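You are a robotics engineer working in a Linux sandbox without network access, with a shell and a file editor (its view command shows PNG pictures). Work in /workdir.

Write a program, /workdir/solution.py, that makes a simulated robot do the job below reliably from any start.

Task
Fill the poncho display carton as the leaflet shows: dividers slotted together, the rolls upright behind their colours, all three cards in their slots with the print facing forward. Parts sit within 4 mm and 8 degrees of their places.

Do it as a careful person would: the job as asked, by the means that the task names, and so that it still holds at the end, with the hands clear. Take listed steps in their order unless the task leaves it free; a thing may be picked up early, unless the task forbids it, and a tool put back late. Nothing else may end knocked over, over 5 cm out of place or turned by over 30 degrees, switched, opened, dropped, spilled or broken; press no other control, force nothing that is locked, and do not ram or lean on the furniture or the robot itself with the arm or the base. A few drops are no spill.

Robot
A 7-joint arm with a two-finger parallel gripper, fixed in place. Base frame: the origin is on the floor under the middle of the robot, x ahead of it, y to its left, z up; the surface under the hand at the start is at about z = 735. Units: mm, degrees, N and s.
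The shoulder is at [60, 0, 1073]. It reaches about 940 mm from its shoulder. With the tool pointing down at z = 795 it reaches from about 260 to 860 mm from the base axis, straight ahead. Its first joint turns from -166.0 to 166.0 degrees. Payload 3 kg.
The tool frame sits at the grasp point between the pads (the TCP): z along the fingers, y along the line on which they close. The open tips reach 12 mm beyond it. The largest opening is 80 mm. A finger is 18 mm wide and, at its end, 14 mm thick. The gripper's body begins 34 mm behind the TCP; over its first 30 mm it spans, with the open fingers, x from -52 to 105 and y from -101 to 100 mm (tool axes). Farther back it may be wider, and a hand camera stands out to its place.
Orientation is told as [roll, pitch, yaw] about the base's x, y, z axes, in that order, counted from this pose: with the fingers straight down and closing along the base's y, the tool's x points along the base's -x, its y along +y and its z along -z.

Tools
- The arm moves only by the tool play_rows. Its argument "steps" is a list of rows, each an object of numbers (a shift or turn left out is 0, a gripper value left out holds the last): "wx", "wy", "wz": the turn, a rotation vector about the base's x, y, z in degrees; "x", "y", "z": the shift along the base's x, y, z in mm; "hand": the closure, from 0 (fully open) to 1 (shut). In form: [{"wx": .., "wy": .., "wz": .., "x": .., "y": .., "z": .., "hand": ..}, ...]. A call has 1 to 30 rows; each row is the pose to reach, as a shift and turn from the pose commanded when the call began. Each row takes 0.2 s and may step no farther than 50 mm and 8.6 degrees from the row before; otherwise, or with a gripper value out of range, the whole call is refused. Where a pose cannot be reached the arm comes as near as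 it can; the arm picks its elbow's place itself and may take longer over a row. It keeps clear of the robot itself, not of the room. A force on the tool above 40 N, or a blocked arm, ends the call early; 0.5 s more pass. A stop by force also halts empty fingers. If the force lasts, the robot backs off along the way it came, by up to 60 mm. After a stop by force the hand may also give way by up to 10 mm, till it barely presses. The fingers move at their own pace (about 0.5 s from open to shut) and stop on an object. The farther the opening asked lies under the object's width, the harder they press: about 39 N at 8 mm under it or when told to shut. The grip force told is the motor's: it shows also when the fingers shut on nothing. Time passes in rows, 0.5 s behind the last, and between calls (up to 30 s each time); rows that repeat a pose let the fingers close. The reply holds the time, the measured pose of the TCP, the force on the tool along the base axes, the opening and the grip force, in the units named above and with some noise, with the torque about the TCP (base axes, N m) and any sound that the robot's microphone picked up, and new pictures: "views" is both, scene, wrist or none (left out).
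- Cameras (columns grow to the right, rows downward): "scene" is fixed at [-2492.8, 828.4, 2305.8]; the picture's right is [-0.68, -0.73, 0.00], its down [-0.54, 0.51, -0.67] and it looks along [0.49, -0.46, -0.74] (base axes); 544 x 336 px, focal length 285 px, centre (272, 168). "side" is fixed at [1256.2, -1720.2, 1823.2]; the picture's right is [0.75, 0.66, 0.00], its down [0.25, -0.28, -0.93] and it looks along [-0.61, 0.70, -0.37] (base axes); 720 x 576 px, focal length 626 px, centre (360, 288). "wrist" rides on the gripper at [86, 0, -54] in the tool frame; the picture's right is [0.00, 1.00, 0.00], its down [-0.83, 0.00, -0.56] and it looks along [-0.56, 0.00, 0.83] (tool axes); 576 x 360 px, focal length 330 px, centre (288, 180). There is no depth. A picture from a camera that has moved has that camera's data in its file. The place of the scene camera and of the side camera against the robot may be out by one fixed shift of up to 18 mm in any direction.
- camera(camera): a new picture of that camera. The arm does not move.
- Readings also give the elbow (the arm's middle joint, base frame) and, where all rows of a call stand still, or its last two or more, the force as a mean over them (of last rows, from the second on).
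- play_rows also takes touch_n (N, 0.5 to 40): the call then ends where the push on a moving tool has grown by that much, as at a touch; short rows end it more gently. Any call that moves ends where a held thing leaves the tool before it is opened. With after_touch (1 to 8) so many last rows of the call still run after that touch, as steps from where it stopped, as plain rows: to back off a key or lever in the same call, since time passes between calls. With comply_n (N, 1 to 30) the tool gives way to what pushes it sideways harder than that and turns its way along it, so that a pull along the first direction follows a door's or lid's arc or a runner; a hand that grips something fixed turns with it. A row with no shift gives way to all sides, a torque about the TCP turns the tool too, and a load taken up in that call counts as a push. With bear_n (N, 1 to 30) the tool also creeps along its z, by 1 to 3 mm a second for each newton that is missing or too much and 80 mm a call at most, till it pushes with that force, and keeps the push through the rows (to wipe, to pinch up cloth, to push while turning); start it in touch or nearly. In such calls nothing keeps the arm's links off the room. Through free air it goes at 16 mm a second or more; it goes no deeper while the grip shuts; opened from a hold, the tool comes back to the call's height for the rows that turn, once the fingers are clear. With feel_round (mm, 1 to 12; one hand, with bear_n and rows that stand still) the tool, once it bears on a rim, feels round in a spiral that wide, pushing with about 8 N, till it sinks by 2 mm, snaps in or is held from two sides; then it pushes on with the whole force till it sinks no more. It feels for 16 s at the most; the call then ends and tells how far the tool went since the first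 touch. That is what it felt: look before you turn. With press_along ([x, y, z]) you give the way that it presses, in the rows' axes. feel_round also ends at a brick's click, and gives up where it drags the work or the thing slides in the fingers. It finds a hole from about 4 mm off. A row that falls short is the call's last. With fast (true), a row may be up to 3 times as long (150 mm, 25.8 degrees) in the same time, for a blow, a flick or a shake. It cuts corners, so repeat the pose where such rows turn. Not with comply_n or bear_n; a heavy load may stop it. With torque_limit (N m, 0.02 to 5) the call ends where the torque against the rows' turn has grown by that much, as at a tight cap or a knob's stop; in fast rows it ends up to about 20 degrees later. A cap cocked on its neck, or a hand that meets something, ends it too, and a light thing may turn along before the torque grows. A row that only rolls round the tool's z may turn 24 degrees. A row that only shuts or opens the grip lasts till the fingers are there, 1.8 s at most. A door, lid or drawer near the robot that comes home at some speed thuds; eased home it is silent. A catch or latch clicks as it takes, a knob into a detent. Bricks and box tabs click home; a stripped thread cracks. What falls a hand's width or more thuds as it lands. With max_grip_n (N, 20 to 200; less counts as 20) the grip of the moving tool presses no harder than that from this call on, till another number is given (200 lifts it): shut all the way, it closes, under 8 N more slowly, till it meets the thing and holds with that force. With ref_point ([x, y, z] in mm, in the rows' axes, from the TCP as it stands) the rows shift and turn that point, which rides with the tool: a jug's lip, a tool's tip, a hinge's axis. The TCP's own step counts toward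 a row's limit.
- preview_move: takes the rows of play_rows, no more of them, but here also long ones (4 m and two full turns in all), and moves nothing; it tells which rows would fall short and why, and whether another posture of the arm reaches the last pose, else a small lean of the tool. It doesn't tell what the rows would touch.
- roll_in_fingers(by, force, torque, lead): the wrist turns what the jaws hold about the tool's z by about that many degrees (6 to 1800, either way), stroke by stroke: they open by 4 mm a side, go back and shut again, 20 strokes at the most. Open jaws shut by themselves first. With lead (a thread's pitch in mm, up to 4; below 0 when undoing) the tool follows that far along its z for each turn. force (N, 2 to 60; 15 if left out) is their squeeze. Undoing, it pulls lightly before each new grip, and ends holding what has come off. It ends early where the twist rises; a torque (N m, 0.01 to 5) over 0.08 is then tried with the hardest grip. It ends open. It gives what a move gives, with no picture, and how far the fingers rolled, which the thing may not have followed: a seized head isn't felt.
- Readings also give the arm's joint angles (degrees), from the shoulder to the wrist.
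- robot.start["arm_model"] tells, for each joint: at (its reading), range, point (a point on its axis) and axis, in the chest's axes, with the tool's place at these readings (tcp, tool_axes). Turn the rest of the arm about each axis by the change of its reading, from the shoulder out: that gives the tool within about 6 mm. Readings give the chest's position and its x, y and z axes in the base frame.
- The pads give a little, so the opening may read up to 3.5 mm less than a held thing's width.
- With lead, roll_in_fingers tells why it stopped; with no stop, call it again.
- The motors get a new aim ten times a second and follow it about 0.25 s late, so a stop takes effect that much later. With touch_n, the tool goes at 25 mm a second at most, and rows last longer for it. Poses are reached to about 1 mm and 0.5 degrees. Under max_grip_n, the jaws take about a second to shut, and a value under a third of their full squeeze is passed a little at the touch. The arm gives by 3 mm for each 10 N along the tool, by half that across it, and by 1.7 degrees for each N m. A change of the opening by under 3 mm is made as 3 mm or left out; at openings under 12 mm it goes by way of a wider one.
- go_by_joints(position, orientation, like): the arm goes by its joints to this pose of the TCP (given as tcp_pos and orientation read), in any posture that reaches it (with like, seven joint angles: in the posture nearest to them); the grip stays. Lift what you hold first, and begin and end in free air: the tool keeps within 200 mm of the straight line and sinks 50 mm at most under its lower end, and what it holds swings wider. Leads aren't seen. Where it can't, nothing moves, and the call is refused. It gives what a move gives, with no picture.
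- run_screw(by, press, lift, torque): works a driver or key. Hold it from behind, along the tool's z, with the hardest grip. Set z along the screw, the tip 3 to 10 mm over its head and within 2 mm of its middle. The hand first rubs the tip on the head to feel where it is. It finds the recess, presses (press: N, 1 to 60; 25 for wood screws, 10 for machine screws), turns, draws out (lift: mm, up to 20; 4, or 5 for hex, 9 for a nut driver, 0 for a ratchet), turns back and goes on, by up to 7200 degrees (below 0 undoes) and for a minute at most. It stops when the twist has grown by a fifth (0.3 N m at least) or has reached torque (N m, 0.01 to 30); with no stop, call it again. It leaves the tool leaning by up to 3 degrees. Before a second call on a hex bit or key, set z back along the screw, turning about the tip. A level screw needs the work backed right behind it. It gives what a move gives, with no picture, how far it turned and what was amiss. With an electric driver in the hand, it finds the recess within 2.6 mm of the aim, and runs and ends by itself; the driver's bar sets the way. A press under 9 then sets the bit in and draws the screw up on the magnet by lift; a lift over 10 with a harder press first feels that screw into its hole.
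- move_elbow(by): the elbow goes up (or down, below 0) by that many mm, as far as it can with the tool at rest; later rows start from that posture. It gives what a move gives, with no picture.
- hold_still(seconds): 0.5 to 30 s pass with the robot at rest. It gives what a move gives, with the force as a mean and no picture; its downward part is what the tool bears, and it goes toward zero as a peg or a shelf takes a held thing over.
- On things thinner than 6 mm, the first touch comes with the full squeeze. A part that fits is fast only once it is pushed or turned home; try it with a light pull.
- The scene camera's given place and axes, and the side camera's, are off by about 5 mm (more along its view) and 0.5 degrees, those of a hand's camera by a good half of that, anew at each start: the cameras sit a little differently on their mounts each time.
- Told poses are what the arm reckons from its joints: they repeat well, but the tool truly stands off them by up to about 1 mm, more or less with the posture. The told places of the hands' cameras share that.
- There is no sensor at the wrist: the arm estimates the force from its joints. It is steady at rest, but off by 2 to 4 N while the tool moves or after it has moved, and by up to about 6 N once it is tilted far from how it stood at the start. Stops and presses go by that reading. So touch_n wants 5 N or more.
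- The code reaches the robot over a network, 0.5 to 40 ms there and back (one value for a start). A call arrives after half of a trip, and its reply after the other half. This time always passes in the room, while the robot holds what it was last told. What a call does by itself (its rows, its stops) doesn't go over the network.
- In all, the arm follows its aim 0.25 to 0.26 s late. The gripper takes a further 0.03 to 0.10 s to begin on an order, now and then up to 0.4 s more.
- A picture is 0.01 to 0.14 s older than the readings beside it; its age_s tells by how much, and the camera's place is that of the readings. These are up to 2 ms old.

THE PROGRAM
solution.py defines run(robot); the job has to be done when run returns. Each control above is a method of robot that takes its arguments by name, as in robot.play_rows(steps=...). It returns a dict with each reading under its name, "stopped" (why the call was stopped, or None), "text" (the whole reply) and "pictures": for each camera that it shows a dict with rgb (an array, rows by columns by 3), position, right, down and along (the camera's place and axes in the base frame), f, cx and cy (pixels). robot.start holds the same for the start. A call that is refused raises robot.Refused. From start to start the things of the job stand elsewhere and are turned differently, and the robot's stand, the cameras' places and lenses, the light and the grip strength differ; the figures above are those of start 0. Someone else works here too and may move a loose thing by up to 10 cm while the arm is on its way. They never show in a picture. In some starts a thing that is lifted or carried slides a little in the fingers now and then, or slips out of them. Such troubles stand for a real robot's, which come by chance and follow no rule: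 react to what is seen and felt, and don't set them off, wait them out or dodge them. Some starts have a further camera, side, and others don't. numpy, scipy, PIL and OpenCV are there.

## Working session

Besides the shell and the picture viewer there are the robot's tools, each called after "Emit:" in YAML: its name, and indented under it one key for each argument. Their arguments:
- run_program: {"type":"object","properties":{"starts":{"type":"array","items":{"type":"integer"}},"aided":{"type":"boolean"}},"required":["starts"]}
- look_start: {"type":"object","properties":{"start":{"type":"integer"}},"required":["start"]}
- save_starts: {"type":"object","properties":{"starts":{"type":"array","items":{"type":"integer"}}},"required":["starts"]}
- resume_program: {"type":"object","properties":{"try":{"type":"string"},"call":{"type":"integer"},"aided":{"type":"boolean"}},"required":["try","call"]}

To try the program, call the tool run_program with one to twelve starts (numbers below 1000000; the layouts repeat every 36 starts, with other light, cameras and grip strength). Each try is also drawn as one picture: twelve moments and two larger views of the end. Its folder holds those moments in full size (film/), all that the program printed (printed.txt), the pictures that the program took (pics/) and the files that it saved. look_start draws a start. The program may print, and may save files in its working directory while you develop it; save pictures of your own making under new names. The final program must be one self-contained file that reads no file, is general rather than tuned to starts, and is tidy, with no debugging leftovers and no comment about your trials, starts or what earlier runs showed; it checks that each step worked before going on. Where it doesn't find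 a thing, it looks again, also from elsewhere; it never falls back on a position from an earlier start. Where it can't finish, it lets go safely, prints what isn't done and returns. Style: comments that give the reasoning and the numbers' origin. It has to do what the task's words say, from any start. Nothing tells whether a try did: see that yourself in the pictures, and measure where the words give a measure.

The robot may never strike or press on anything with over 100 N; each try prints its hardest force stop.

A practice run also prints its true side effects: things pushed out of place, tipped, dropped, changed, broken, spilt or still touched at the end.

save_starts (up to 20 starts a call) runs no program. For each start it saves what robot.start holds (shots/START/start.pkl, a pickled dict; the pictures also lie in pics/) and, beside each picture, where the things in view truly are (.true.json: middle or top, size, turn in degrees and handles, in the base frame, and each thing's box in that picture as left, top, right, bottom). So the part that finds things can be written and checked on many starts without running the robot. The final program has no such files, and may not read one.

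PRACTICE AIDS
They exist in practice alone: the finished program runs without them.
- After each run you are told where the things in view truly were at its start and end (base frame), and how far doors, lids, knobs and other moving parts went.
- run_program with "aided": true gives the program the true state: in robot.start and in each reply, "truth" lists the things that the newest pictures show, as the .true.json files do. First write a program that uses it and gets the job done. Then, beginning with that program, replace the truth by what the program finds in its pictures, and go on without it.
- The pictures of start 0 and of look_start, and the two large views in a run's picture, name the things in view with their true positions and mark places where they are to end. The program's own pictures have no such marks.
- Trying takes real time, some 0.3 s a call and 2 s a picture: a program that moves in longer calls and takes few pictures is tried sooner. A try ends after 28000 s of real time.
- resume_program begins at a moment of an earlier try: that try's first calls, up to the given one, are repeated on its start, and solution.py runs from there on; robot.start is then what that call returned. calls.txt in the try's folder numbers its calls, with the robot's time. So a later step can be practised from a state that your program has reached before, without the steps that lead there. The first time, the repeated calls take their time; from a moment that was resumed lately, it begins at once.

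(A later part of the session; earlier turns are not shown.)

```bash
cd /workdir; ls; wc -l src/*.py dev/*.py; cat dev/build.sh; ls tries 2>/dev/null | tail -30
```

```text
__pycache__
dev
pics
runs
shots
solution.py
src
start0
   364 src/a_base.py
   154 src/b2_fallen.py
   100 src/b_find.py
   450 src/c_job.py
   247 src/d_mend.py
    41 src/z_dev.py
    35 dev/base.py
    57 dev/cal0.py
    42 dev/calx.py
    23 dev/fall.py
    23 dev/fall2.py
    39 dev/fall3.py
    28 dev/fallr.py
    25 dev/hdr.py
    11 dev/hue.py
    15 dev/inhand.py
    44 dev/kin.py
    13 dev/layouts.py
    14 dev/lib.py
    11 dev/m.py
    14 dev/mont.py
    14 dev/moved.py
    30 dev/ortho.py
    18 dev/plan.py
    22 dev/resc.py
    19 dev/sheets.py
    45 dev/sum.py
    14 dev/x_a.py
    25 dev/x_drop.py
    91 dev/x_exp2.py
    70 dev/x_exp3.py
    29 dev/x_exp4.py
    36 dev/x_rec.py
  2163 total
#!/bin/bash
cd /workdir; cat src/a_base.py src/b_find.py src/b2_fallen.py src/c_job.py src/d_mend.py $@ src/z_dev.py > solution.py; python3 -m py_compile solution.py
```

```bash
cd /workdir; cat src/a_base.py
```

```text
from collections import namedtuple
from contextlib import suppress
from itertools import product

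import cv2
import numpy as np
from scipy.optimize import least_squares
from scipy.spatial import cKDTree
from scipy.spatial.transform import Rotation

RIM = 63.0
TABLE_TO_MAT = 11.0
CAMERA_IN_TOOL = np.array([86.0, 0.0, -54.0])
CAMERA_TILT = 34.2
SHOULDER = np.array([60.0, 0.0, 1073.0])
STRETCH_LIMIT = 710.0
DOWN = np.diag([-1.0, 1.0, -1.0, 1.0])


class Trouble(Exception):
    """A step did not work out; the text says which."""


class Lost(Trouble):
    """The held thing has left the fingers."""


# ---------------------------------------------------------------- geometry

def pose(x=0.0, y=0.0, z=0.0, rx=0.0, ry=0.0, rz=0.0):
    """A 4 x 4 pose: turned about x, y, z in that order (degrees), then shifted."""
    T = np.eye(4)
    T[:3, :3] = Rotation.from_euler('xyz', [rx, ry, rz], degrees=True).as_matrix()
    T[:3, 3] = x, y, z
    return T


def apply(T, points):
    return np.asarray(points, float) @ T[:3, :3].T + T[:3, 3]


def inverse(T):
    return np.linalg.inv(T)


def unit(vector):
    return np.asarray(vector, float) / np.linalg.norm(vector)


def wrap(angle, middle=0.0):
    return (angle - middle + 180.0) % 360.0 - 180.0 + middle


def heading(T):
    return np.degrees(np.arctan2(T[1, 0], T[0, 0]))


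def raised(T, by):
    return pose(z=by) @ T


def difference(start, goal):
    """The shift and the rotation vector (degrees) from one pose to another."""
    return goal[:3, 3] - start[:3, 3], Rotation.from_matrix(goal[:3, :3] @ start[:3, :3].T).as_rotvec(degrees=True)


def between(start, goal, part):
    shift, turn = difference(start, goal)
    T = pose(*(start[:3, 3] + part * shift))
    T[:3, :3] = Rotation.from_rotvec(part * turn, degrees=True).as_matrix() @ start[:3, :3]
    return T


def nearest_on_path(path, T):
    options = []
    for start, goal in zip(path, path[1:]):
        way = goal[:3, 3] - start[:3, 3]
        options.append(between(start, goal, np.clip(way @ (T - start)[:3, 3] / (way @ way + 1e-9), 0, 1)))
    return min(options, key=lambda option: np.linalg.norm((option - T)[:3, 3]))


# ---------------------------------------------------------------- the arm

def wrist_of(tool):
    """How far the arm has to stretch for a tool pose, and the angles of the last two joints there."""
    x, y, z = (SHOULDER - tool[:3, 3]) @ tool[:3, :3] + [0, 0, 210.4]
    aside = np.hypot(x, y) - 88.0
    stretch = np.hypot(aside, z)
    at_wrist = np.arccos(np.clip((392.8 ** 2 - 326.6 ** 2 + stretch ** 2) / (2 * 392.8 * stretch), -1, 1))
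    return stretch, np.degrees(np.arctan2(aside, -z) - at_wrist) - 12.0, wrap(-np.degrees(np.arctan2(y, x)), -45.0)


def reachable(tool):
    stretch, sixth, seventh = wrist_of(tool)
    return stretch <= STRETCH_LIMIT and -3.0 <= sixth <= 170.0 and -203.0 <= seventh <= 115.0


def within_reach(tool):
    """The pose, drawn toward the shoulder on its level as far as it takes to reach it."""
    inward = unit([*(SHOULDER - tool[:3, 3])[:2], 0.0])
    for distance in range(0, 200, 5):
        nearer = pose(*(distance * inward)) @ tool
        if wrist_of(nearer)[0] <= STRETCH_LIMIT:
            break
    return nearer


def room_for(tool, opening, points, ground=-np.inf):
    """The least distance from the hand to some points, or down to the level of the ground."""
    seen = apply(inverse(tool), points)
    seen[:, 1] = np.abs(seen[:, 1])
    pad = opening / 2
    boxes = np.array([((-9, pad, -8), (9, pad + 15, 12)), ((-11, pad, -34), (11, pad + 24, -8)),
                      ((-52, 0, -120), (33, 101, -34)), ((33, 0, -120), (105, 50, -38)),
                      ((-55, 0, -270), (55, 55, -120))])
    lowest = tool[2, 3] + (boxes * (tool[2, 0], -abs(tool[2, 1]), tool[2, 2])).min(1).sum(1).min()
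    return min(lowest - ground,
               *(np.linalg.norm(np.maximum(low - seen, seen - high).clip(0), axis=1).min() for low, high in boxes))


class Arm:
    """Moves the tool to poses given in the base frame and takes the wrist camera's pictures."""

    def __init__(self, robot):
        self.robot = robot
        self.mount = np.eye(4)
        self.held_width = None
        self.note(robot.start)
        self.aim = self.tool

    def note(self, reply):
        self.reply = reply
        self.tool = pose(*reply['tcp_pos'], *reply['orientation']) @ DOWN
        self.opening = reply['gripper_width']
        self.stopped = reply.get('stopped')

    def check_hold(self):
        left = 'left the tool' in (self.stopped or '')
        if left:
            self.aim = self.tool
        if self.held_width is not None and (left or self.opening < 0.3 * self.held_width):
            self.held_width = None
            raise Lost('it slipped out of the fingers')

    def move(self, *path, step=40.0, opening=None, rest=0, **options):
        """Go through the poses in straight lines. False if the robot stopped on the way."""
        poses, last = [], self.aim
        for goal in path:
            shift, turn = difference(last, goal)
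            count = int(max(np.linalg.norm(shift) / step, np.linalg.norm(turn) / 7.0)) + 1
            poses += [between(last, goal, part) for part in np.arange(1, count + 1) / count]
            last = goal
        poses += [last] * rest
        for first in range(0, len(poses), 30):
            batch, rows = poses[first:first + 30], []
            for T in batch:
                values = np.concatenate(difference(self.aim, T)).tolist()
                rows.append(dict(zip(('x', 'y', 'z', 'wx', 'wy', 'wz'), values)))
                if opening is not None:
                    rows[-1]['hand'] = 1.0 - opening / 80.0
            self.note(self.robot.play_rows(steps=rows, **options))
            self.aim = nearest_on_path([self.aim] + batch, self.tool) if self.stopped else batch[-1]
            self.check_hold()
            if self.stopped:
                return False
        return True

    def swing(self, goal):
        """Go by the joints, through free air, into the posture with the elbow upright."""
        wrist = apply(goal, [0, 0, -210.4]) - SHOULDER
        like = [np.degrees(np.arctan2(wrist[1], wrist[0])), 20, 0, 110, 0, 55, wrist_of(goal)[2]]
        turn = Rotation.from_matrix((goal @ DOWN)[:3, :3]).as_euler('xyz', degrees=True)
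        try:
            self.note(self.robot.go_by_joints(position=goal[:3, 3].tolist(), orientation=turn.tolist(),
                                              like=[float(angle) for angle in like]))
        except self.robot.Refused:
            log('REFUSED')
            long_way = abs(like[6] - wrist_of(self.aim)[2]) > 180
            return self.move(between(self.aim, goal, 0.5) @ pose(rz=180 * long_way), goal)
        self.aim = self.tool if self.stopped else goal
        self.check_hold()
        return not self.stopped

    def set_jaws(self, opening, squeeze=200):
        """Open or shut at rest; such a row lasts until the fingers are there."""
        self.held_width = None
        if abs(self.opening - opening) > 1.0:
            self.move(rest=1, opening=opening, max_grip_n=squeeze)

    def grasp(self, width, squeeze):
        """Shut the jaws; True if they hold something of that width."""
        self.set_jaws(0, squeeze)
        if max(1.0, width - 4.0) < self.opening < width + 2.0:
            self.held_width = self.opening
        return self.held_width is not None

    def view(self):
        return View(self.reply['pictures']['wrist'], self.tool, self.mount)

    def look(self):
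        self.move(rest=2, views='wrist')
        return self.view()


# ---------------------------------------------------------------- pictures

class View:
    """One wrist picture, with the camera's pose in the base frame."""

    def __init__(self, picture, tool, mount):
        self.rgb = np.asarray(picture['rgb'], np.float32)
        self.focal = picture['f']
        self.centre = np.array([picture['cx'], picture['cy']]) - 0.5
        axes = np.array([picture['right'], picture['down'], picture['along']]).T
        self.told = pose(*apply(tool, CAMERA_IN_TOOL))
        self.told[:3, :3] = Rotation.from_matrix(axes).as_matrix()
        self.camera = self.told @ mount

    def project(self, points, camera=None):
        seen = apply(inverse(self.camera if camera is None else camera), points)
        return self.centre + self.focal * seen[..., :2] / np.maximum(seen[..., 2:], 1.0)

    def colours(self, points):
        """The colours at a grid of points; NaN outside the picture."""
        pixels = self.project(points).astype(np.float32)
        flat = pixels.reshape(-1, pixels.shape[-2], 2)
        found = cv2.remap(self.rgb, flat[..., 0], flat[..., 1], cv2.INTER_LINEAR,
                          borderMode=cv2.BORDER_CONSTANT, borderValue=(np.nan,) * 3)
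        return found.reshape(*pixels.shape[:-1], 3)

    def plan(self, frame, half_x, half_y, pitch):
        """The picture as a map of the frame's x-y plane: rows along x, columns along y."""
        x, y = (np.arange(-round(half / pitch), round(half / pitch) + 1) * pitch for half in (half_x, half_y))
        grid = np.stack([*np.meshgrid(x, y, indexing='ij'), np.zeros((len(x), len(y)))], -1)
        return self.colours(apply(frame, grid)), x, y

    def on_level(self, pixel, z):
        """Where the ray through a pixel meets the level z."""
        ray = self.camera[:3, :3] @ [*((np.asarray(pixel) - self.centre) / self.focal), 1.0]
        return self.camera[:3, 3] + ray * (z - self.camera[2, 3]) / ray[2]


def looking_at(target, yaw, distance, pitch=0.0):
    """The tool pose that has the target in the middle of the wrist picture."""
    tool = pose(rz=yaw) @ pose(ry=pitch) @ DOWN
    tilt = np.radians(CAMERA_TILT)
    spot = CAMERA_IN_TOOL + distance * np.array([-np.sin(tilt), 0.0, np.cos(tilt)])
    tool[:3, 3] = target - tool[:3, :3] @ spot
    return tool


def shifted(image, rows, columns):
    """image[r + rows, c + columns] at each place r, c; 0 beyond the border."""
    move = np.float32([[1, 0, -columns], [0, 1, -rows]])
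    return cv2.warpAffine(image, move, image.shape[1::-1])


def fall_along(view, frame, spots, across, along, channel, search):
    """Where one colour channel falls most steeply across a line, near each of the spots.

    Gives the offsets along `across` (mm) and the falls (log ratio), 0 where none is seen.
    """
    offsets = np.arange(-search - 1.5, search + 1.55, 0.1)
    grid = (spots[:, None, None] + np.linspace(-1, 1, 7)[:, None, None] * along + offsets[:, None] * across)
    level = view.colours(apply(frame, grid))[..., channel].mean(1)
    whole = np.isfinite(level).all(1)
    level = np.nan_to_num(level)
    slope = -np.gradient(cv2.GaussianBlur(level, (0, 1), 4.0, borderType=cv2.BORDER_REPLICATE), axis=1)
    best = 15 + slope[:, 15:-15].argmax(1)
    index = np.arange(len(spots))
    fall = np.log((level[index, best - 12] + 10) / (level[index, best + 12] + 10))
    inside = (best > 15) & (best < len(offsets) - 16)
    return offsets[best], np.where(whole & inside, fall, 0.0)


# ---------------------------------------------------------------- the carton

RED, GREEN, BLUE = 0, 1, 2
WHITE_EDGE = 82.0
LINER_EDGE = 111.3


def spot_carton(view, rim_z):
    """The best match of the rim's pattern in a picture: its score and the carton frame."""
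    middle = view.on_level(view.centre, rim_z)
    best, pitch = (0.0, None), 2.0
    for yaw in range(0, 180, 2):
        frame = pose(*middle, rz=yaw)
        colours, x, y = view.plan(frame, 400, 400, pitch)
        level = np.log(colours + 10)
        blue, green = level[..., BLUE].copy(), level[..., GREEN] - level[..., RED]
        score = np.inf
        for side in (-1, 1):
            white = np.clip(np.nan_to_num(blue - shifted(blue, 2 * side, 0)), -0.5, 0.5)
            white = cv2.dilate(cv2.blur(white, (105, 1)), np.ones((3, 1)))
            liner = np.clip(np.nan_to_num(green - shifted(green, 0, -2 * side)), -0.5, 0.5)
            liner = cv2.dilate(cv2.blur(liner, (1, 71)), np.ones((1, 3)))
            score = np.minimum(score, np.minimum(shifted(white, side * (WHITE_EDGE - 2) / pitch, 0),
                                                 shifted(liner, 0, side * (LINER_EDGE + 2) / pitch)))
        row, column = np.unravel_index(score.argmax(), score.shape)
        if score[row, column] > best[0]:
            carton = frame @ pose(x[row], y[column], -RIM)
            facing_away = carton[:2, 0] @ carton[:2, 3] > 0
            best = score[row, column], carton if facing_away else carton @ pose(rz=180)
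    return best


def rim_marks(view, carton, search):
    """Pixels on the rim's four sharpest edges, each with its edge's point and direction."""
    marks = []
    for side in (-1, 1):
        edges = (([(side * WHITE_EDGE, v, RIM) for v in np.arange(-105, 106, 10)], (side, 0, 0), (0, 1, 0), BLUE),
                 ([(u, side * LINER_EDGE, RIM) for u in (-70, -60, -50, -40, -13, -4, 4, 13, 40, 50, 60, 70)],
                  (0, side, 0), (1, 0, 0), RED))
        for spots, across, along, channel in edges:
            spots, across, along = np.array(spots, float), np.array(across), np.array(along)
            offset, fall = fall_along(view, carton, spots, across, 4.0 * along, channel, search)
            pixels = view.project(apply(carton, spots + offset[:, None] * across))
            marks += [(*pixel, *spot, *along) for pixel, spot in zip(pixels[fall > 0.25], spots[fall > 0.25])]
    return np.array(marks).reshape(-1, 8)


def mark_errors(view, camera, frame, marks):
    """How many pixels each mark lies beside its edge."""
    start = view.project(apply(frame, marks[:, 2:5]), camera)
    way = view.project(apply(frame, marks[:, 2:5] + marks[:, 5:]), camera) - start
    off = marks[:, :2] - start
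    return (way[:, 0] * off[:, 1] - way[:, 1] * off[:, 0]) / np.linalg.norm(way, axis=1)


def fit_rim(view, carton, searches=(5.0, 2.0), free_height=False):
    """The carton frame that fits one picture of the rim, and how many marks agree with it.

    The count is that of the long or of the short edges, whichever is less.
    """
    for search in searches:
        marks = rim_marks(view, carton, search)
        if len(marks) < 12:
            return carton, 0

        def moved(p):
            return carton @ pose(p[0], p[1], p[3] * free_height, rz=p[2])

        fit = least_squares(lambda p: np.r_[mark_errors(view, view.camera, moved(p), marks), 0.02 * p],
                            np.zeros(4), loss='soft_l1', f_scale=0.3)
        carton = moved(fit.x)
    return carton, int(marks[np.abs(fit.fun[:-4]) < 0.8, 5:7].sum(0).min())


def fit_mount(views, cartons):
    """The camera's true place on its mount and the carton frame, from several views of the rim."""
    marks = [rim_marks(view, carton, 1.5) for view, carton in zip(views, cartons)]

    def unpack(p):
        return pose(*p[:6]), cartons[0] @ pose(*p[6:9], rz=p[9])

    def errors(p):
        mount, carton = unpack(p)
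        return np.concatenate([mark_errors(view, view.told @ mount, carton, seen)
                               for view, seen in zip(views, marks)])

    fit = least_squares(errors, np.zeros(10), loss='soft_l1', f_scale=0.3)
    fit = least_squares(errors, fit.x, loss='cauchy', f_scale=0.4)
    return *unpack(fit.x), np.median(np.abs(fit.fun))
```

```bash
cd /workdir; cat src/c_job.py
```

```text
# ---------------------------------------------------------------- the job

def patch(half, low, high, middles=(0,), pitch=3.0):
    """A grid of points in a sheet's plane: from low to high, and `half` to each side of the middles."""
    return np.array([(0, middle + y, z) for middle in middles for y in np.linspace(-half, half, int(2 * half / pitch) + 1)
                     for z in np.linspace(low, high, int((high - low) / pitch) + 1)])


Sheet = namedtuple('Sheet', 'name length height tab depths stand rail seat holes ink')
LONG, SHORT = (221, 120, patch(1.5, 32, 52, (-53, 0, 53), 1.5)), (154, 140, patch(1.5, 4, 24, (-26.5, 26.5), 1.5))
DIVIDERS = [Sheet(name, length, 56, length, (20, 14), pose(-155 + 43.1 * k, 275), rail, pose(u, v, 4, rz=turn), holes, ())
            for k, (name, (length, rail, holes), u, v, turn) in enumerate((
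                ('back long divider', LONG, 26.5, 0, 0), ('front long divider', LONG, -26.5, 0, 0),
                ('left short divider', SHORT, 0, 53, -90), ('middle short divider', SHORT, 0, 0, -90),
                ('right short divider', SHORT, 0, -53, -90)))]
CARDS = [Sheet('header card', 220, 122, 160, (24, 18, 12), pose(116, 275), 120, pose(84, 0, 33),
               patch(10, 5, 25, (-95, 95)), patch(25, 85, 105)),
         Sheet('ONE SIZE card', 52, 66, 52, (8,), pose(69, 220), 40, pose(-84, -55, 33), (), patch(9, 42, 57)),
         Sheet('NEW card', 52, 66, 52, (8,), pose(69, 330), 40, pose(-84, 55, 33), (), patch(18, 42, 57))]
Cell = namedtuple('Cell', 'name colour place')
CELLS = [Cell(f'{row} {colour} roll', colour, (u, v, 4.0))
         for colour, v in zip(HUES, (79.5, 26.5, -26.5, -79.5))
         for row, u in (('back', 53.0), ('middle', 0.0), ('front', -53.0))]
ROLL_GRIP = 78.0
ROLL_OUTLINE = np.array([(radius * np.cos(angle), radius * np.sin(angle), z)
                         for radius, z in (*((23, z) for z in (0, 15, 30, 45, 60, 74, 87)), (15, 96), (5, 100))
                         for angle in np.radians(np.arange(0, 360, 15))])
RIM_OUTLINE = np.array([(u, side * 115, RIM) for side in (-1, 1) for u in range(-90, 91, 10)]
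                       + [(side * 90, v, RIM) for side in (-1, 1) for v in range(-110, 111, 10)])
LEAFLET = np.array([(167 + 0.58 * z, v, z) for v in range(-210, 211, 15) for z in range(0, 200, 15)])
TRAVEL = 230.0
RAIL = 12.0


def edge_of(sheet, height):
    return np.linspace((0, -sheet.length / 2, height), (0, sheet.length / 2, height), 23)


def scoop(foot, grip, face, wedge, opening):
    """The tool poses and openings that lead to a grip on a sheet whose underside is hard to get at.

    The hand comes in steeper than the sheet by the wedge angle. The lower finger passes under the near
    edge and swings it up about the far one, while the jaws close, until the sheet lies along the fingers.
    """
    seen = apply(inverse(grip), face)
    near, far = seen[np.abs(seen[:, 0]) < 11, 2].min(), seen[:, 2].max()
    up = np.sign((foot @ grip)[2, 1])
    stages = []
    for part in np.linspace(0, 1, 9 if wedge else 2):
        width = opening + part * (12 - opening)
        aside = up * (width / 2 - 6) * (wedge > 0)
        stages.append((foot @ grip @ pose(z=far, rx=up * wedge * part) @ pose(z=near - far, rx=up * wedge * (1 - part))
                       @ pose(0, aside, -near), width))
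    return stages


class Job:
    def __init__(self, robot):
        self.arm = Arm(robot)
        self.carton = None
        self.mat = None
        self.rolls = []
        self.fallen = []
        self.tints = {}
        self.rng = np.random.default_rng(0)
        self.mishaps = 0
        self.done = []
        self.travel = TRAVEL

    # ------------------------------------------------------------ getting about

    def at_travel_height(self, tool):
        return within_reach(raised(tool, max(0.0, self.carton[2, 3] + self.travel - tool[2, 3])))

    def move(self, *path, **options):
        if not self.arm.move(*path, **options):
            raise Trouble(f'the arm was {self.arm.stopped}')

    def go(self, tool):
        """Up, across and down to a pose in free air."""
        arm = self.arm
        if arm.aim[2, 3] < self.carton[2, 3] + self.travel - 15:
            self.move(self.at_travel_height(arm.aim))
        high = self.at_travel_height(tool)
        if not arm.swing(high):
            raise Trouble(f'the arm was {arm.stopped}')
        if tool[2, 3] < high[2, 3] - 1:
            self.move(tool)

    def look_at(self, frame, point, yaw, distance, pitch=0.0):
        self.go(looking_at(apply(frame, point), heading(frame) + yaw, distance, pitch))
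        return self.arm.look()

    def roll_outlines(self, but=None):
        places = ([roll.place for roll in self.rolls if roll is not but]
                  + [apply(self.carton, cell.place) for cell in CELLS if cell.name in self.done])
        return ([place + ROLL_OUTLINE for place in places]
                + [apply(foot, ROLL_OUTLINE) for foot in self.fallen if foot is not but])

    def obstacles(self, but=None):
        return np.vstack([apply(self.mat, LEAFLET), apply(self.carton, RIM_OUTLINE), *self.roll_outlines(but)])

    def panels(self, but=None):
        """The carton's walls, the stands' rails and the sheets, each as foot frame, length and height."""
        panels = ([(self.carton @ pose(u), 230, RIM) for u in (-90, -79, 79, 90)]
                  + [(self.carton @ pose(0, v, rz=90), 180, RIM) for v in (-113, 113)])
        for sheet in DIVIDERS + CARDS:
            panels += [(self.mat @ sheet.stand @ pose(u), sheet.rail, RAIL) for u in (-8, 8)]
            if sheet is not but:
                foot = self.carton @ sheet.seat if sheet.name in self.done else self.mat @ sheet.stand
                panels.append((foot, sheet.length, sheet.height))
        return panels

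    def clutter(self, but=None):
        """Points on all that a hand may meet when it comes in low."""
        return np.vstack([self.obstacles(but), *(apply(foot, patch(length / 2, height % 11, height, pitch=11))
                                                 for foot, length, height in self.panels(but))])

    def has_room(self, tool, opening, points, least=2.0):
        return reachable(tool) and room_for(tool, opening, points, self.mat[2, 3]) > least

    def free_spot(self, footprint, grip, opening, but=None):
        """A frame on the mat, near the robot, with room for a held thing and for the hand."""
        clutter = self.clutter(but)
        on_plan = cKDTree(clutter[:, :2])
        places = [(u, v, turn) for u in range(-145, 110, 25) for v in range(-375, 200, 25) for turn in range(-180, 180, 30)]
        for u, v, turn in sorted(places, key=lambda p: np.linalg.norm(apply(self.mat, (*p[:2], 0))) + abs(p[2])):
            spot, on_mat = self.mat @ pose(u, v, rz=turn), apply(pose(u, v, rz=turn), footprint)
            if (-175 < on_mat[:, 0].min() and on_mat[:, 0].max() < 130 and on_mat[:, 1].min() > -400
                    and on_plan.query(apply(spot, footprint)[:, :2])[0].min() > 24
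                    and self.has_room(spot @ grip, opening, clutter, 6) and reachable(raised(spot @ grip, 45))):
                return spot
        raise Trouble('there is no room on the mat')

    def let_go(self, opening):
        self.arm.set_jaws(opening)
        self.move(within_reach(raised(self.arm.aim, 40)), step=12)
        self.travel = TRAVEL

    # ------------------------------------------------------------ the carton and the mat

    def find_carton(self):
        arm, rim_z = self.arm, 735.0 + TABLE_TO_MAT + RIM
        azimuth = np.degrees(np.arctan2(arm.tool[1, 3], arm.tool[0, 3]))
        for turn in (0, 30, -30, 60, -60, None):
            view = arm.look()
            carton, agree = fit_rim(view, spot_carton(view, rim_z)[1], free_height=True)
            log('spot', agree)
            if agree >= 16:
                self.carton = carton
                return
            if turn is not None:
                arm.swing(looking_at(apply(pose(rz=azimuth + turn), [610, 0, rim_z]), azimuth + turn, 460, 10))
        raise Trouble('the carton was not found')

    def calibrate(self):
        for _ in range(3):
            self.find_carton()
            views, cartons = [], []
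            for point, yaw, distance, pitch in (((0, 0), -60, 280, 0), ((0, 90), 0, 300, 0), ((0, -90), 0, 300, 0),
                                                ((-110, 0), 90, 300, 0), ((50, 0), 90, 300, 0), ((0, 0), 90, 270, 30),
                                                ((0, 0), 180, 280, 0), ((0, 0), 180, 260, 20)):
                view = self.look_at(self.carton, (*point, RIM), yaw, distance, pitch)
                carton, agree = fit_rim(view, self.carton, (8.0, 3.0, 1.5), True)
                if agree >= 12:
                    views.append(view)
                    cartons.append(carton)
            if len(views) >= 6:
                mount, carton, error = fit_mount(views, cartons)
                log('cal', len(views), error, mount[:3, 3], carton[:3, 3], heading(carton))
                if error < 0.4:
                    self.arm.mount, self.carton = mount, carton
                    return
        raise Trouble('the views of the carton do not agree')

    def follow_carton(self, view, guess):
        carton, agree = fit_rim(view, guess, (4.0, 1.5))
        log('track', agree, (inverse(self.carton) @ carton)[:2, 3], heading(inverse(self.carton) @ carton))
        if agree >= 8:
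            self.carton = carton
        return agree >= 8

    def check_carton(self, yaw):
        for _ in range(2):
            for distance, pitch in ((300, 0), (400, 25)):
                if self.follow_carton(self.look_at(self.carton, (0, 0, RIM), yaw, distance, pitch), self.carton):
                    return
            for side in (0, 60, -60):
                view = self.look_at(self.carton, (0, side, RIM), yaw, 450, 25)
                if self.follow_carton(view, spot_carton(view, self.carton[2, 3] + RIM)[1]):
                    log('CARTON MOVED')
                    break
        raise Trouble('the carton was not found')

    def find_mat(self):
        def match(view, guess, half, pitch):
            grid = shift_grid(half, half, pitch)
            shift, clarity = peak(grid, np.mean([outline_score(view, guess @ sheet.stand, sheet, grid,
                                                               max(1.0, pitch), False) for sheet in DIVIDERS], 0))
            return clarity, guess @ pose(*shift)

        guess = self.carton
        for wide in (False, True, True):
            if wide:
                view = self.look_at(guess, (-40, 275, 56), 0, 450, 10)
                guess = max((match(view, guess @ pose(rz=turn), 120, 2.0) for turn in range(-20, 21, 2)),
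                            key=lambda found: found[0])[1]
            view = self.look_at(guess, (-40, 275, 56), 0, 330)
            clarity, mat = match(view, guess, 12, 0.5)
            log('rack', (inverse(guess) @ mat)[:3, 3], clarity)
            if clarity > 0.28:
                self.mat = mat @ pose(0.5)
                for sheet in DIVIDERS + CARDS:
                    face = apply(self.mat @ sheet.stand, patch(0.4 * sheet.length, 0.6 * sheet.height, 0.9 * sheet.height))
                    self.tints[sheet.name] = np.nanmedian(tint_of(view.colours(face)), 0)
                return
        raise Trouble('the dividers were not found')

    # ------------------------------------------------------------ dividers and cards

    def see_sheet(self, sheet, foot, reach):
        """Where along the frame's y the sheet stands upright; None if it does not."""
        self.arm.set_jaws(80)
        for distance, pitch in ((260, 0), (300, 12)):
            view = self.look_at(foot, (0, 0, sheet.height), 0, distance, pitch)
            grid = shift_grid(3 + sheet.height / 15, reach, 0.4)
            shift, clarity = peak(grid, outline_score(view, foot, sheet, grid, 1.0))
            log('sheet', sheet.name.replace(' ', '_'), shift, clarity)
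            if clarity > 0.28:
                return foot @ pose(0, shift[1])
        return None

    def plan_grip(self, sheet, foot):
        """The grip nearest to the middle and to upright that reaches both the stand and the slot."""
        seat, obstacles = self.carton @ sheet.seat, self.obstacles()
        leans = (-3.5,) if sheet is DIVIDERS[-1] else (0.0, -2.5)
        options = [(tilt + shift / 3 - lean - depth / 2 + (side < 0), tilt, shift, lean, depth, side)
                   for tilt in range(0, 48, 3) for shift in range(0, sheet.length // 2 - 12, 6)
                   for lean in leans for depth in sheet.depths for side in (90, -90)]
        for _, tilt, shift, lean, depth, side in sorted(options):
            grip = pose(0, -shift, sheet.height - depth, rx=tilt) @ pose(rz=side) @ DOWN
            leaning = foot @ pose(ry=lean)
            tools = leaning @ grip, raised(seat @ grip, 24)
            if (all(reachable(raised(tool, up)) for tool in tools for up in (0, 25))
                    and all(room_for(tool, 3, obstacles) > 2 for tool in tools)
                    and room_for(grip, 20, edge_of(sheet, sheet.height)) > 3):
                log('grip', sheet.name, tilt, side, lean, shift, depth)
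                return grip, leaning, side
        raise Trouble(f'the {sheet.name} is out of reach')

    def take_sheet(self, sheet, foot):
        arm = self.arm
        grip, foot, side = self.plan_grip(sheet, foot)
        tool = foot @ grip
        arm.set_jaws(18 + sheet.height / 5 if 'card' in sheet.name else 22)
        aside = pose(*(foot[:3, 0] * (-15 if sheet is DIVIDERS[-1] else 0)))
        above = tool @ pose(z=-46)
        self.go(within_reach(aside @ tool @ pose(z=-70)))
        self.move(aside @ above, above, tool, touch_n=8)
        if not arm.grasp(THICKNESS, 40):
            raise Trouble(f'the fingers missed the {sheet.name}')
        arm.look()  # dev
        shift, turn = difference(grip, inverse(foot) @ arm.tool)
        grip = pose(0, *(grip[1:3, 3] + shift[1:]), rx=turn[0]) @ pose(*-grip[:3, 3]) @ grip
        self.travel = TRAVEL + sheet.height / 3
        self.move(foot @ pose(z=16) @ inverse(foot) @ tool, step=6)
        self.move(within_reach(aside @ foot @ pose(z=40) @ inverse(foot) @ tool), step=15)
        return grip, side

    def level_on_mat(self, sheet, grip):
        """Stand the held sheet on the mat, which squares it up in the fingers and shows how far it has slid."""
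        standing = self.free_spot(edge_of(sheet, 0), grip, 3, sheet) @ grip
        self.go(raised(standing, 45))
        self.arm.move(raised(standing, -12), step=3, touch_n=12)
        slid = (self.arm.tool - standing)[2, 3]
        log('levelled', slid)
        return raised(grip, slid)

    def enter_slot(self, sheet, grip, across):
        """One attempt to lower the sheet into its slot; gives how far the hand stopped over its seat."""
        arm, seat = self.arm, self.carton @ sheet.seat
        slot_depth, corner = RIM - sheet.seat[2, 3], pose(0, -sheet.tab / 2)
        tip, inward = np.degrees(min(14 / sheet.tab, 0.12)), min(3.0, sheet.tab / 50)

        def at(height, along, tip=0.0):
            return (seat @ pose(across, along, slot_depth) @ corner @ pose(rx=tip) @ inverse(corner)
                    @ pose(z=height) @ grip)

        seated, obstacles = at(-slot_depth, -0.7), self.obstacles()
        lowest = next((up for up in range(-6, 24) if room_for(raised(seated, up), 14, obstacles) > 2), 24)
        deepest = lowest - slot_depth
        self.go(at(60, inward, tip))
        self.move(at(35, inward, tip))
        arm.look()  # dev
        entered = arm.move(at(-4, inward, tip), at(-4, -1.5, tip), at(max(-16, deepest), -1.0, tip),
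                           at(max(-22, deepest), -0.7), step=3, touch_n=8)
        if entered and deepest < -22:
            arm.move(raised(seated, lowest), step=4, touch_n=9)
        short = (arm.tool - seated)[2, 3]
        log('seated', sheet.name.replace(' ', '_'), across, lowest, entered, short, apply(inverse(seat) @ arm.tool @ inverse(grip), (0, 0, 0)))
        arm.look()  # dev
        if entered and short < max(lowest + 3, 12):
            return short
        log('MISSED')
        self.move(raised(arm.aim, slot_depth + 30 - short), step=8)
        return None

    def insert_sheet(self, sheet, grip, side):
        for across in (0.0, 0.0, -0.6, 0.6, 0.0, -1.2, 1.2, -1.8, 1.8):
            self.check_carton(wrap(side + heading(sheet.seat), 45))
            short = self.enter_slot(sheet, grip, across)
            if short is not None:
                return short
            grip = self.level_on_mat(sheet, grip)
        raise Trouble(f'the {sheet.name} does not go into its slot')

    def press_home(self, sheet):
        """Press on the sheet's top with the fingertips; gives how high it stands over its seat."""
        arm, top = self.arm, self.carton @ sheet.seat @ pose(z=sheet.height + 12)
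        touching = top @ (pose(7, rz=90) if 'short' in sheet.name else pose()) @ DOWN
        arm.set_jaws(0, 20)
        self.go(within_reach(raised(touching, 32)))
        arm.move(raised(touching, 32), raised(touching, -6), step=3, touch_n=7)
        high = (arm.tool - touching)[2, 3]
        log('pressed', high)
        self.move(within_reach(raised(touching, 35)))
        return high

    def fit_sheet(self, sheet, foot):
        for _ in range(3):
            high = self.insert_sheet(sheet, *self.take_sheet(sheet, foot))
            self.let_go(14)
            if abs(high) > 1.5:
                high = self.press_home(sheet)
            if abs(high) < 3.0:
                return
            log('NOT HOME')
            foot = raised(self.carton @ sheet.seat, high)
        raise Trouble(f'the {sheet.name} does not go home')

    # ------------------------------------------------------------ rolls

    def survey_rolls(self):
        self.arm.set_jaws(80)
        missing = sum(cell.name not in self.done for cell in CELLS)
        self.rolls = []
        for point, yaw, distance, pitch in (((-30, -270), 0, 350, 12), ((-30, -240), 90, 430, 25),
                                            ((-30, -60), 0, 430, 20)):
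            view = self.look_at(self.mat, (*point, ROLL_HEIGHT), yaw, distance, pitch)
            for roll in find_rolls(view, self.mat @ pose(-20, -130), 260, 380):
                u, v, _ = apply(inverse(self.carton), roll.place)
                known = any(np.linalg.norm(roll.place - other.place) < 30 for other in self.rolls)
                if not known and (abs(u) > 90 or abs(v) > 115):
                    self.rolls.append(roll)
                    self.tints.setdefault(roll.colour, roll.tint)
            log('rolls', len(self.rolls), 'filled', 12 - missing)
            if len(self.rolls) >= missing:
                return

    def filled_cells(self):
        """The cells in which an upright roll of the right colour is seen."""
        self.arm.set_jaws(80)
        rolls = []
        for yaw, distance, pitch in ((90, 330, 25), (0, 380, 25)):
            view = self.look_at(self.carton, (0, 0, RIM), yaw, distance, pitch)
            self.follow_carton(view, self.carton)
            rolls += find_rolls(view, self.carton @ pose(z=4), 70, 95)
            seen = [cell.name for cell in CELLS
                    if any(roll.colour == cell.colour and np.linalg.norm(roll.place - apply(self.carton, cell.place)) < 10
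                           for roll in rolls)]
            log('cells', len(seen))
            if len(seen) == len(CELLS):
                break
        return seen

    def roll_grip(self, roll):
        """The most upright grip for a roll that is within reach and leaves the hand room."""
        obstacles = self.obstacles(but=roll)
        for lean in sorted(range(-36, 37, 4), key=abs):
            options = []
            for yaw in range(-135, 225, 15):
                tool = (pose(*roll.place, rz=heading(self.mat) + yaw)
                        @ pose(z=ROLL_GRIP + min(abs(lean) / 3, 5), ry=lean) @ DOWN)
                if reachable(tool) and reachable(raised(tool, 30)):
                    room = room_for(tool, 60, obstacles)
                    if room > 2:
                        options.append((min(room, 8) - abs(yaw - 45) / 90, yaw, tool))
            if options:
                return max(options)[2], lean
        return None, None

    def take_roll(self, colour):
        """Pick up a roll of that colour. Gives the tool's pose against the roll's foot."""
        arm = self.arm
        options = [(roll, *self.roll_grip(roll)) for roll in self.rolls if roll.colour == colour]
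        options = [option for option in options if option[1] is not None]
        if not options:
            log('ROLL GONE')
            for yaw in (0, 90):  # dev
                self.look_at(self.mat, (-40, -200, 0), yaw, 480, 20)  # dev
            raise Trouble(f'no {colour} roll stands within reach')
        roll, tool, lean = min(options, key=lambda option: (abs(option[2]), np.linalg.norm(option[0].place)))
        arm.set_jaws(60)
        self.go(within_reach(tool @ pose(z=-85)))
        view = arm.look()
        near = [seen.place for seen in find_rolls(view, pose(*roll.place), 8, 8) if seen.colour == colour]
        place = near[0] if near else roll.place
        if np.linalg.norm(place - roll.place) > 4 or not (near or roll_shows(view, roll)):
            raise Trouble(f'the {colour} roll has been moved')
        log('roll', colour, lean, place - roll.place)
        tool = pose(*(place - roll.place)) @ tool
        self.move(tool @ pose(z=-42))
        self.move(tool, touch_n=8)
        if not arm.grasp(2 * ROLL_RADIUS, 25):
            raise Trouble(f'the fingers missed the {colour} roll')
        self.rolls = [other for other in self.rolls if other is not roll]
        self.move(raised(tool, 30), step=15)
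        return inverse(pose(*place, rz=heading(self.mat))) @ tool, lean

    def set_roll_down(self, standing):
        self.go(raised(standing, 30))
        self.arm.move(raised(standing, -12), step=4, touch_n=9)
        log('set down', (self.arm.tool - standing)[2, 3])
        self.let_go(60)

    def fit_roll(self, cell):
        arm = self.arm
        for _ in range(3):
            grip, lean = self.take_roll(cell.colour)
            if not lean:
                break
            self.set_roll_down(self.free_spot(ROLL_OUTLINE[:24], grip, 60) @ grip)
            self.survey_rolls()
        else:
            raise Trouble(f'the {cell.name} cannot be taken from above')
        for _ in range(3):
            self.check_carton(45)
            seated = self.carton @ pose(*cell.place, rz=45) @ pose(z=ROLL_GRIP) @ DOWN
            self.move(raised(seated, 125), raised(seated, 78))
            arm.look()  # dev
            touched = not arm.move(raised(seated, -5), touch_n=9, step=6)
            short = (arm.tool - seated)[2, 3]
            log('placed', cell.colour, touched, short)
            if short < 20:
                return self.let_go(54)
            log('MISSED')
        raise Trouble(f'the {cell.name} does not go into its cell')
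```

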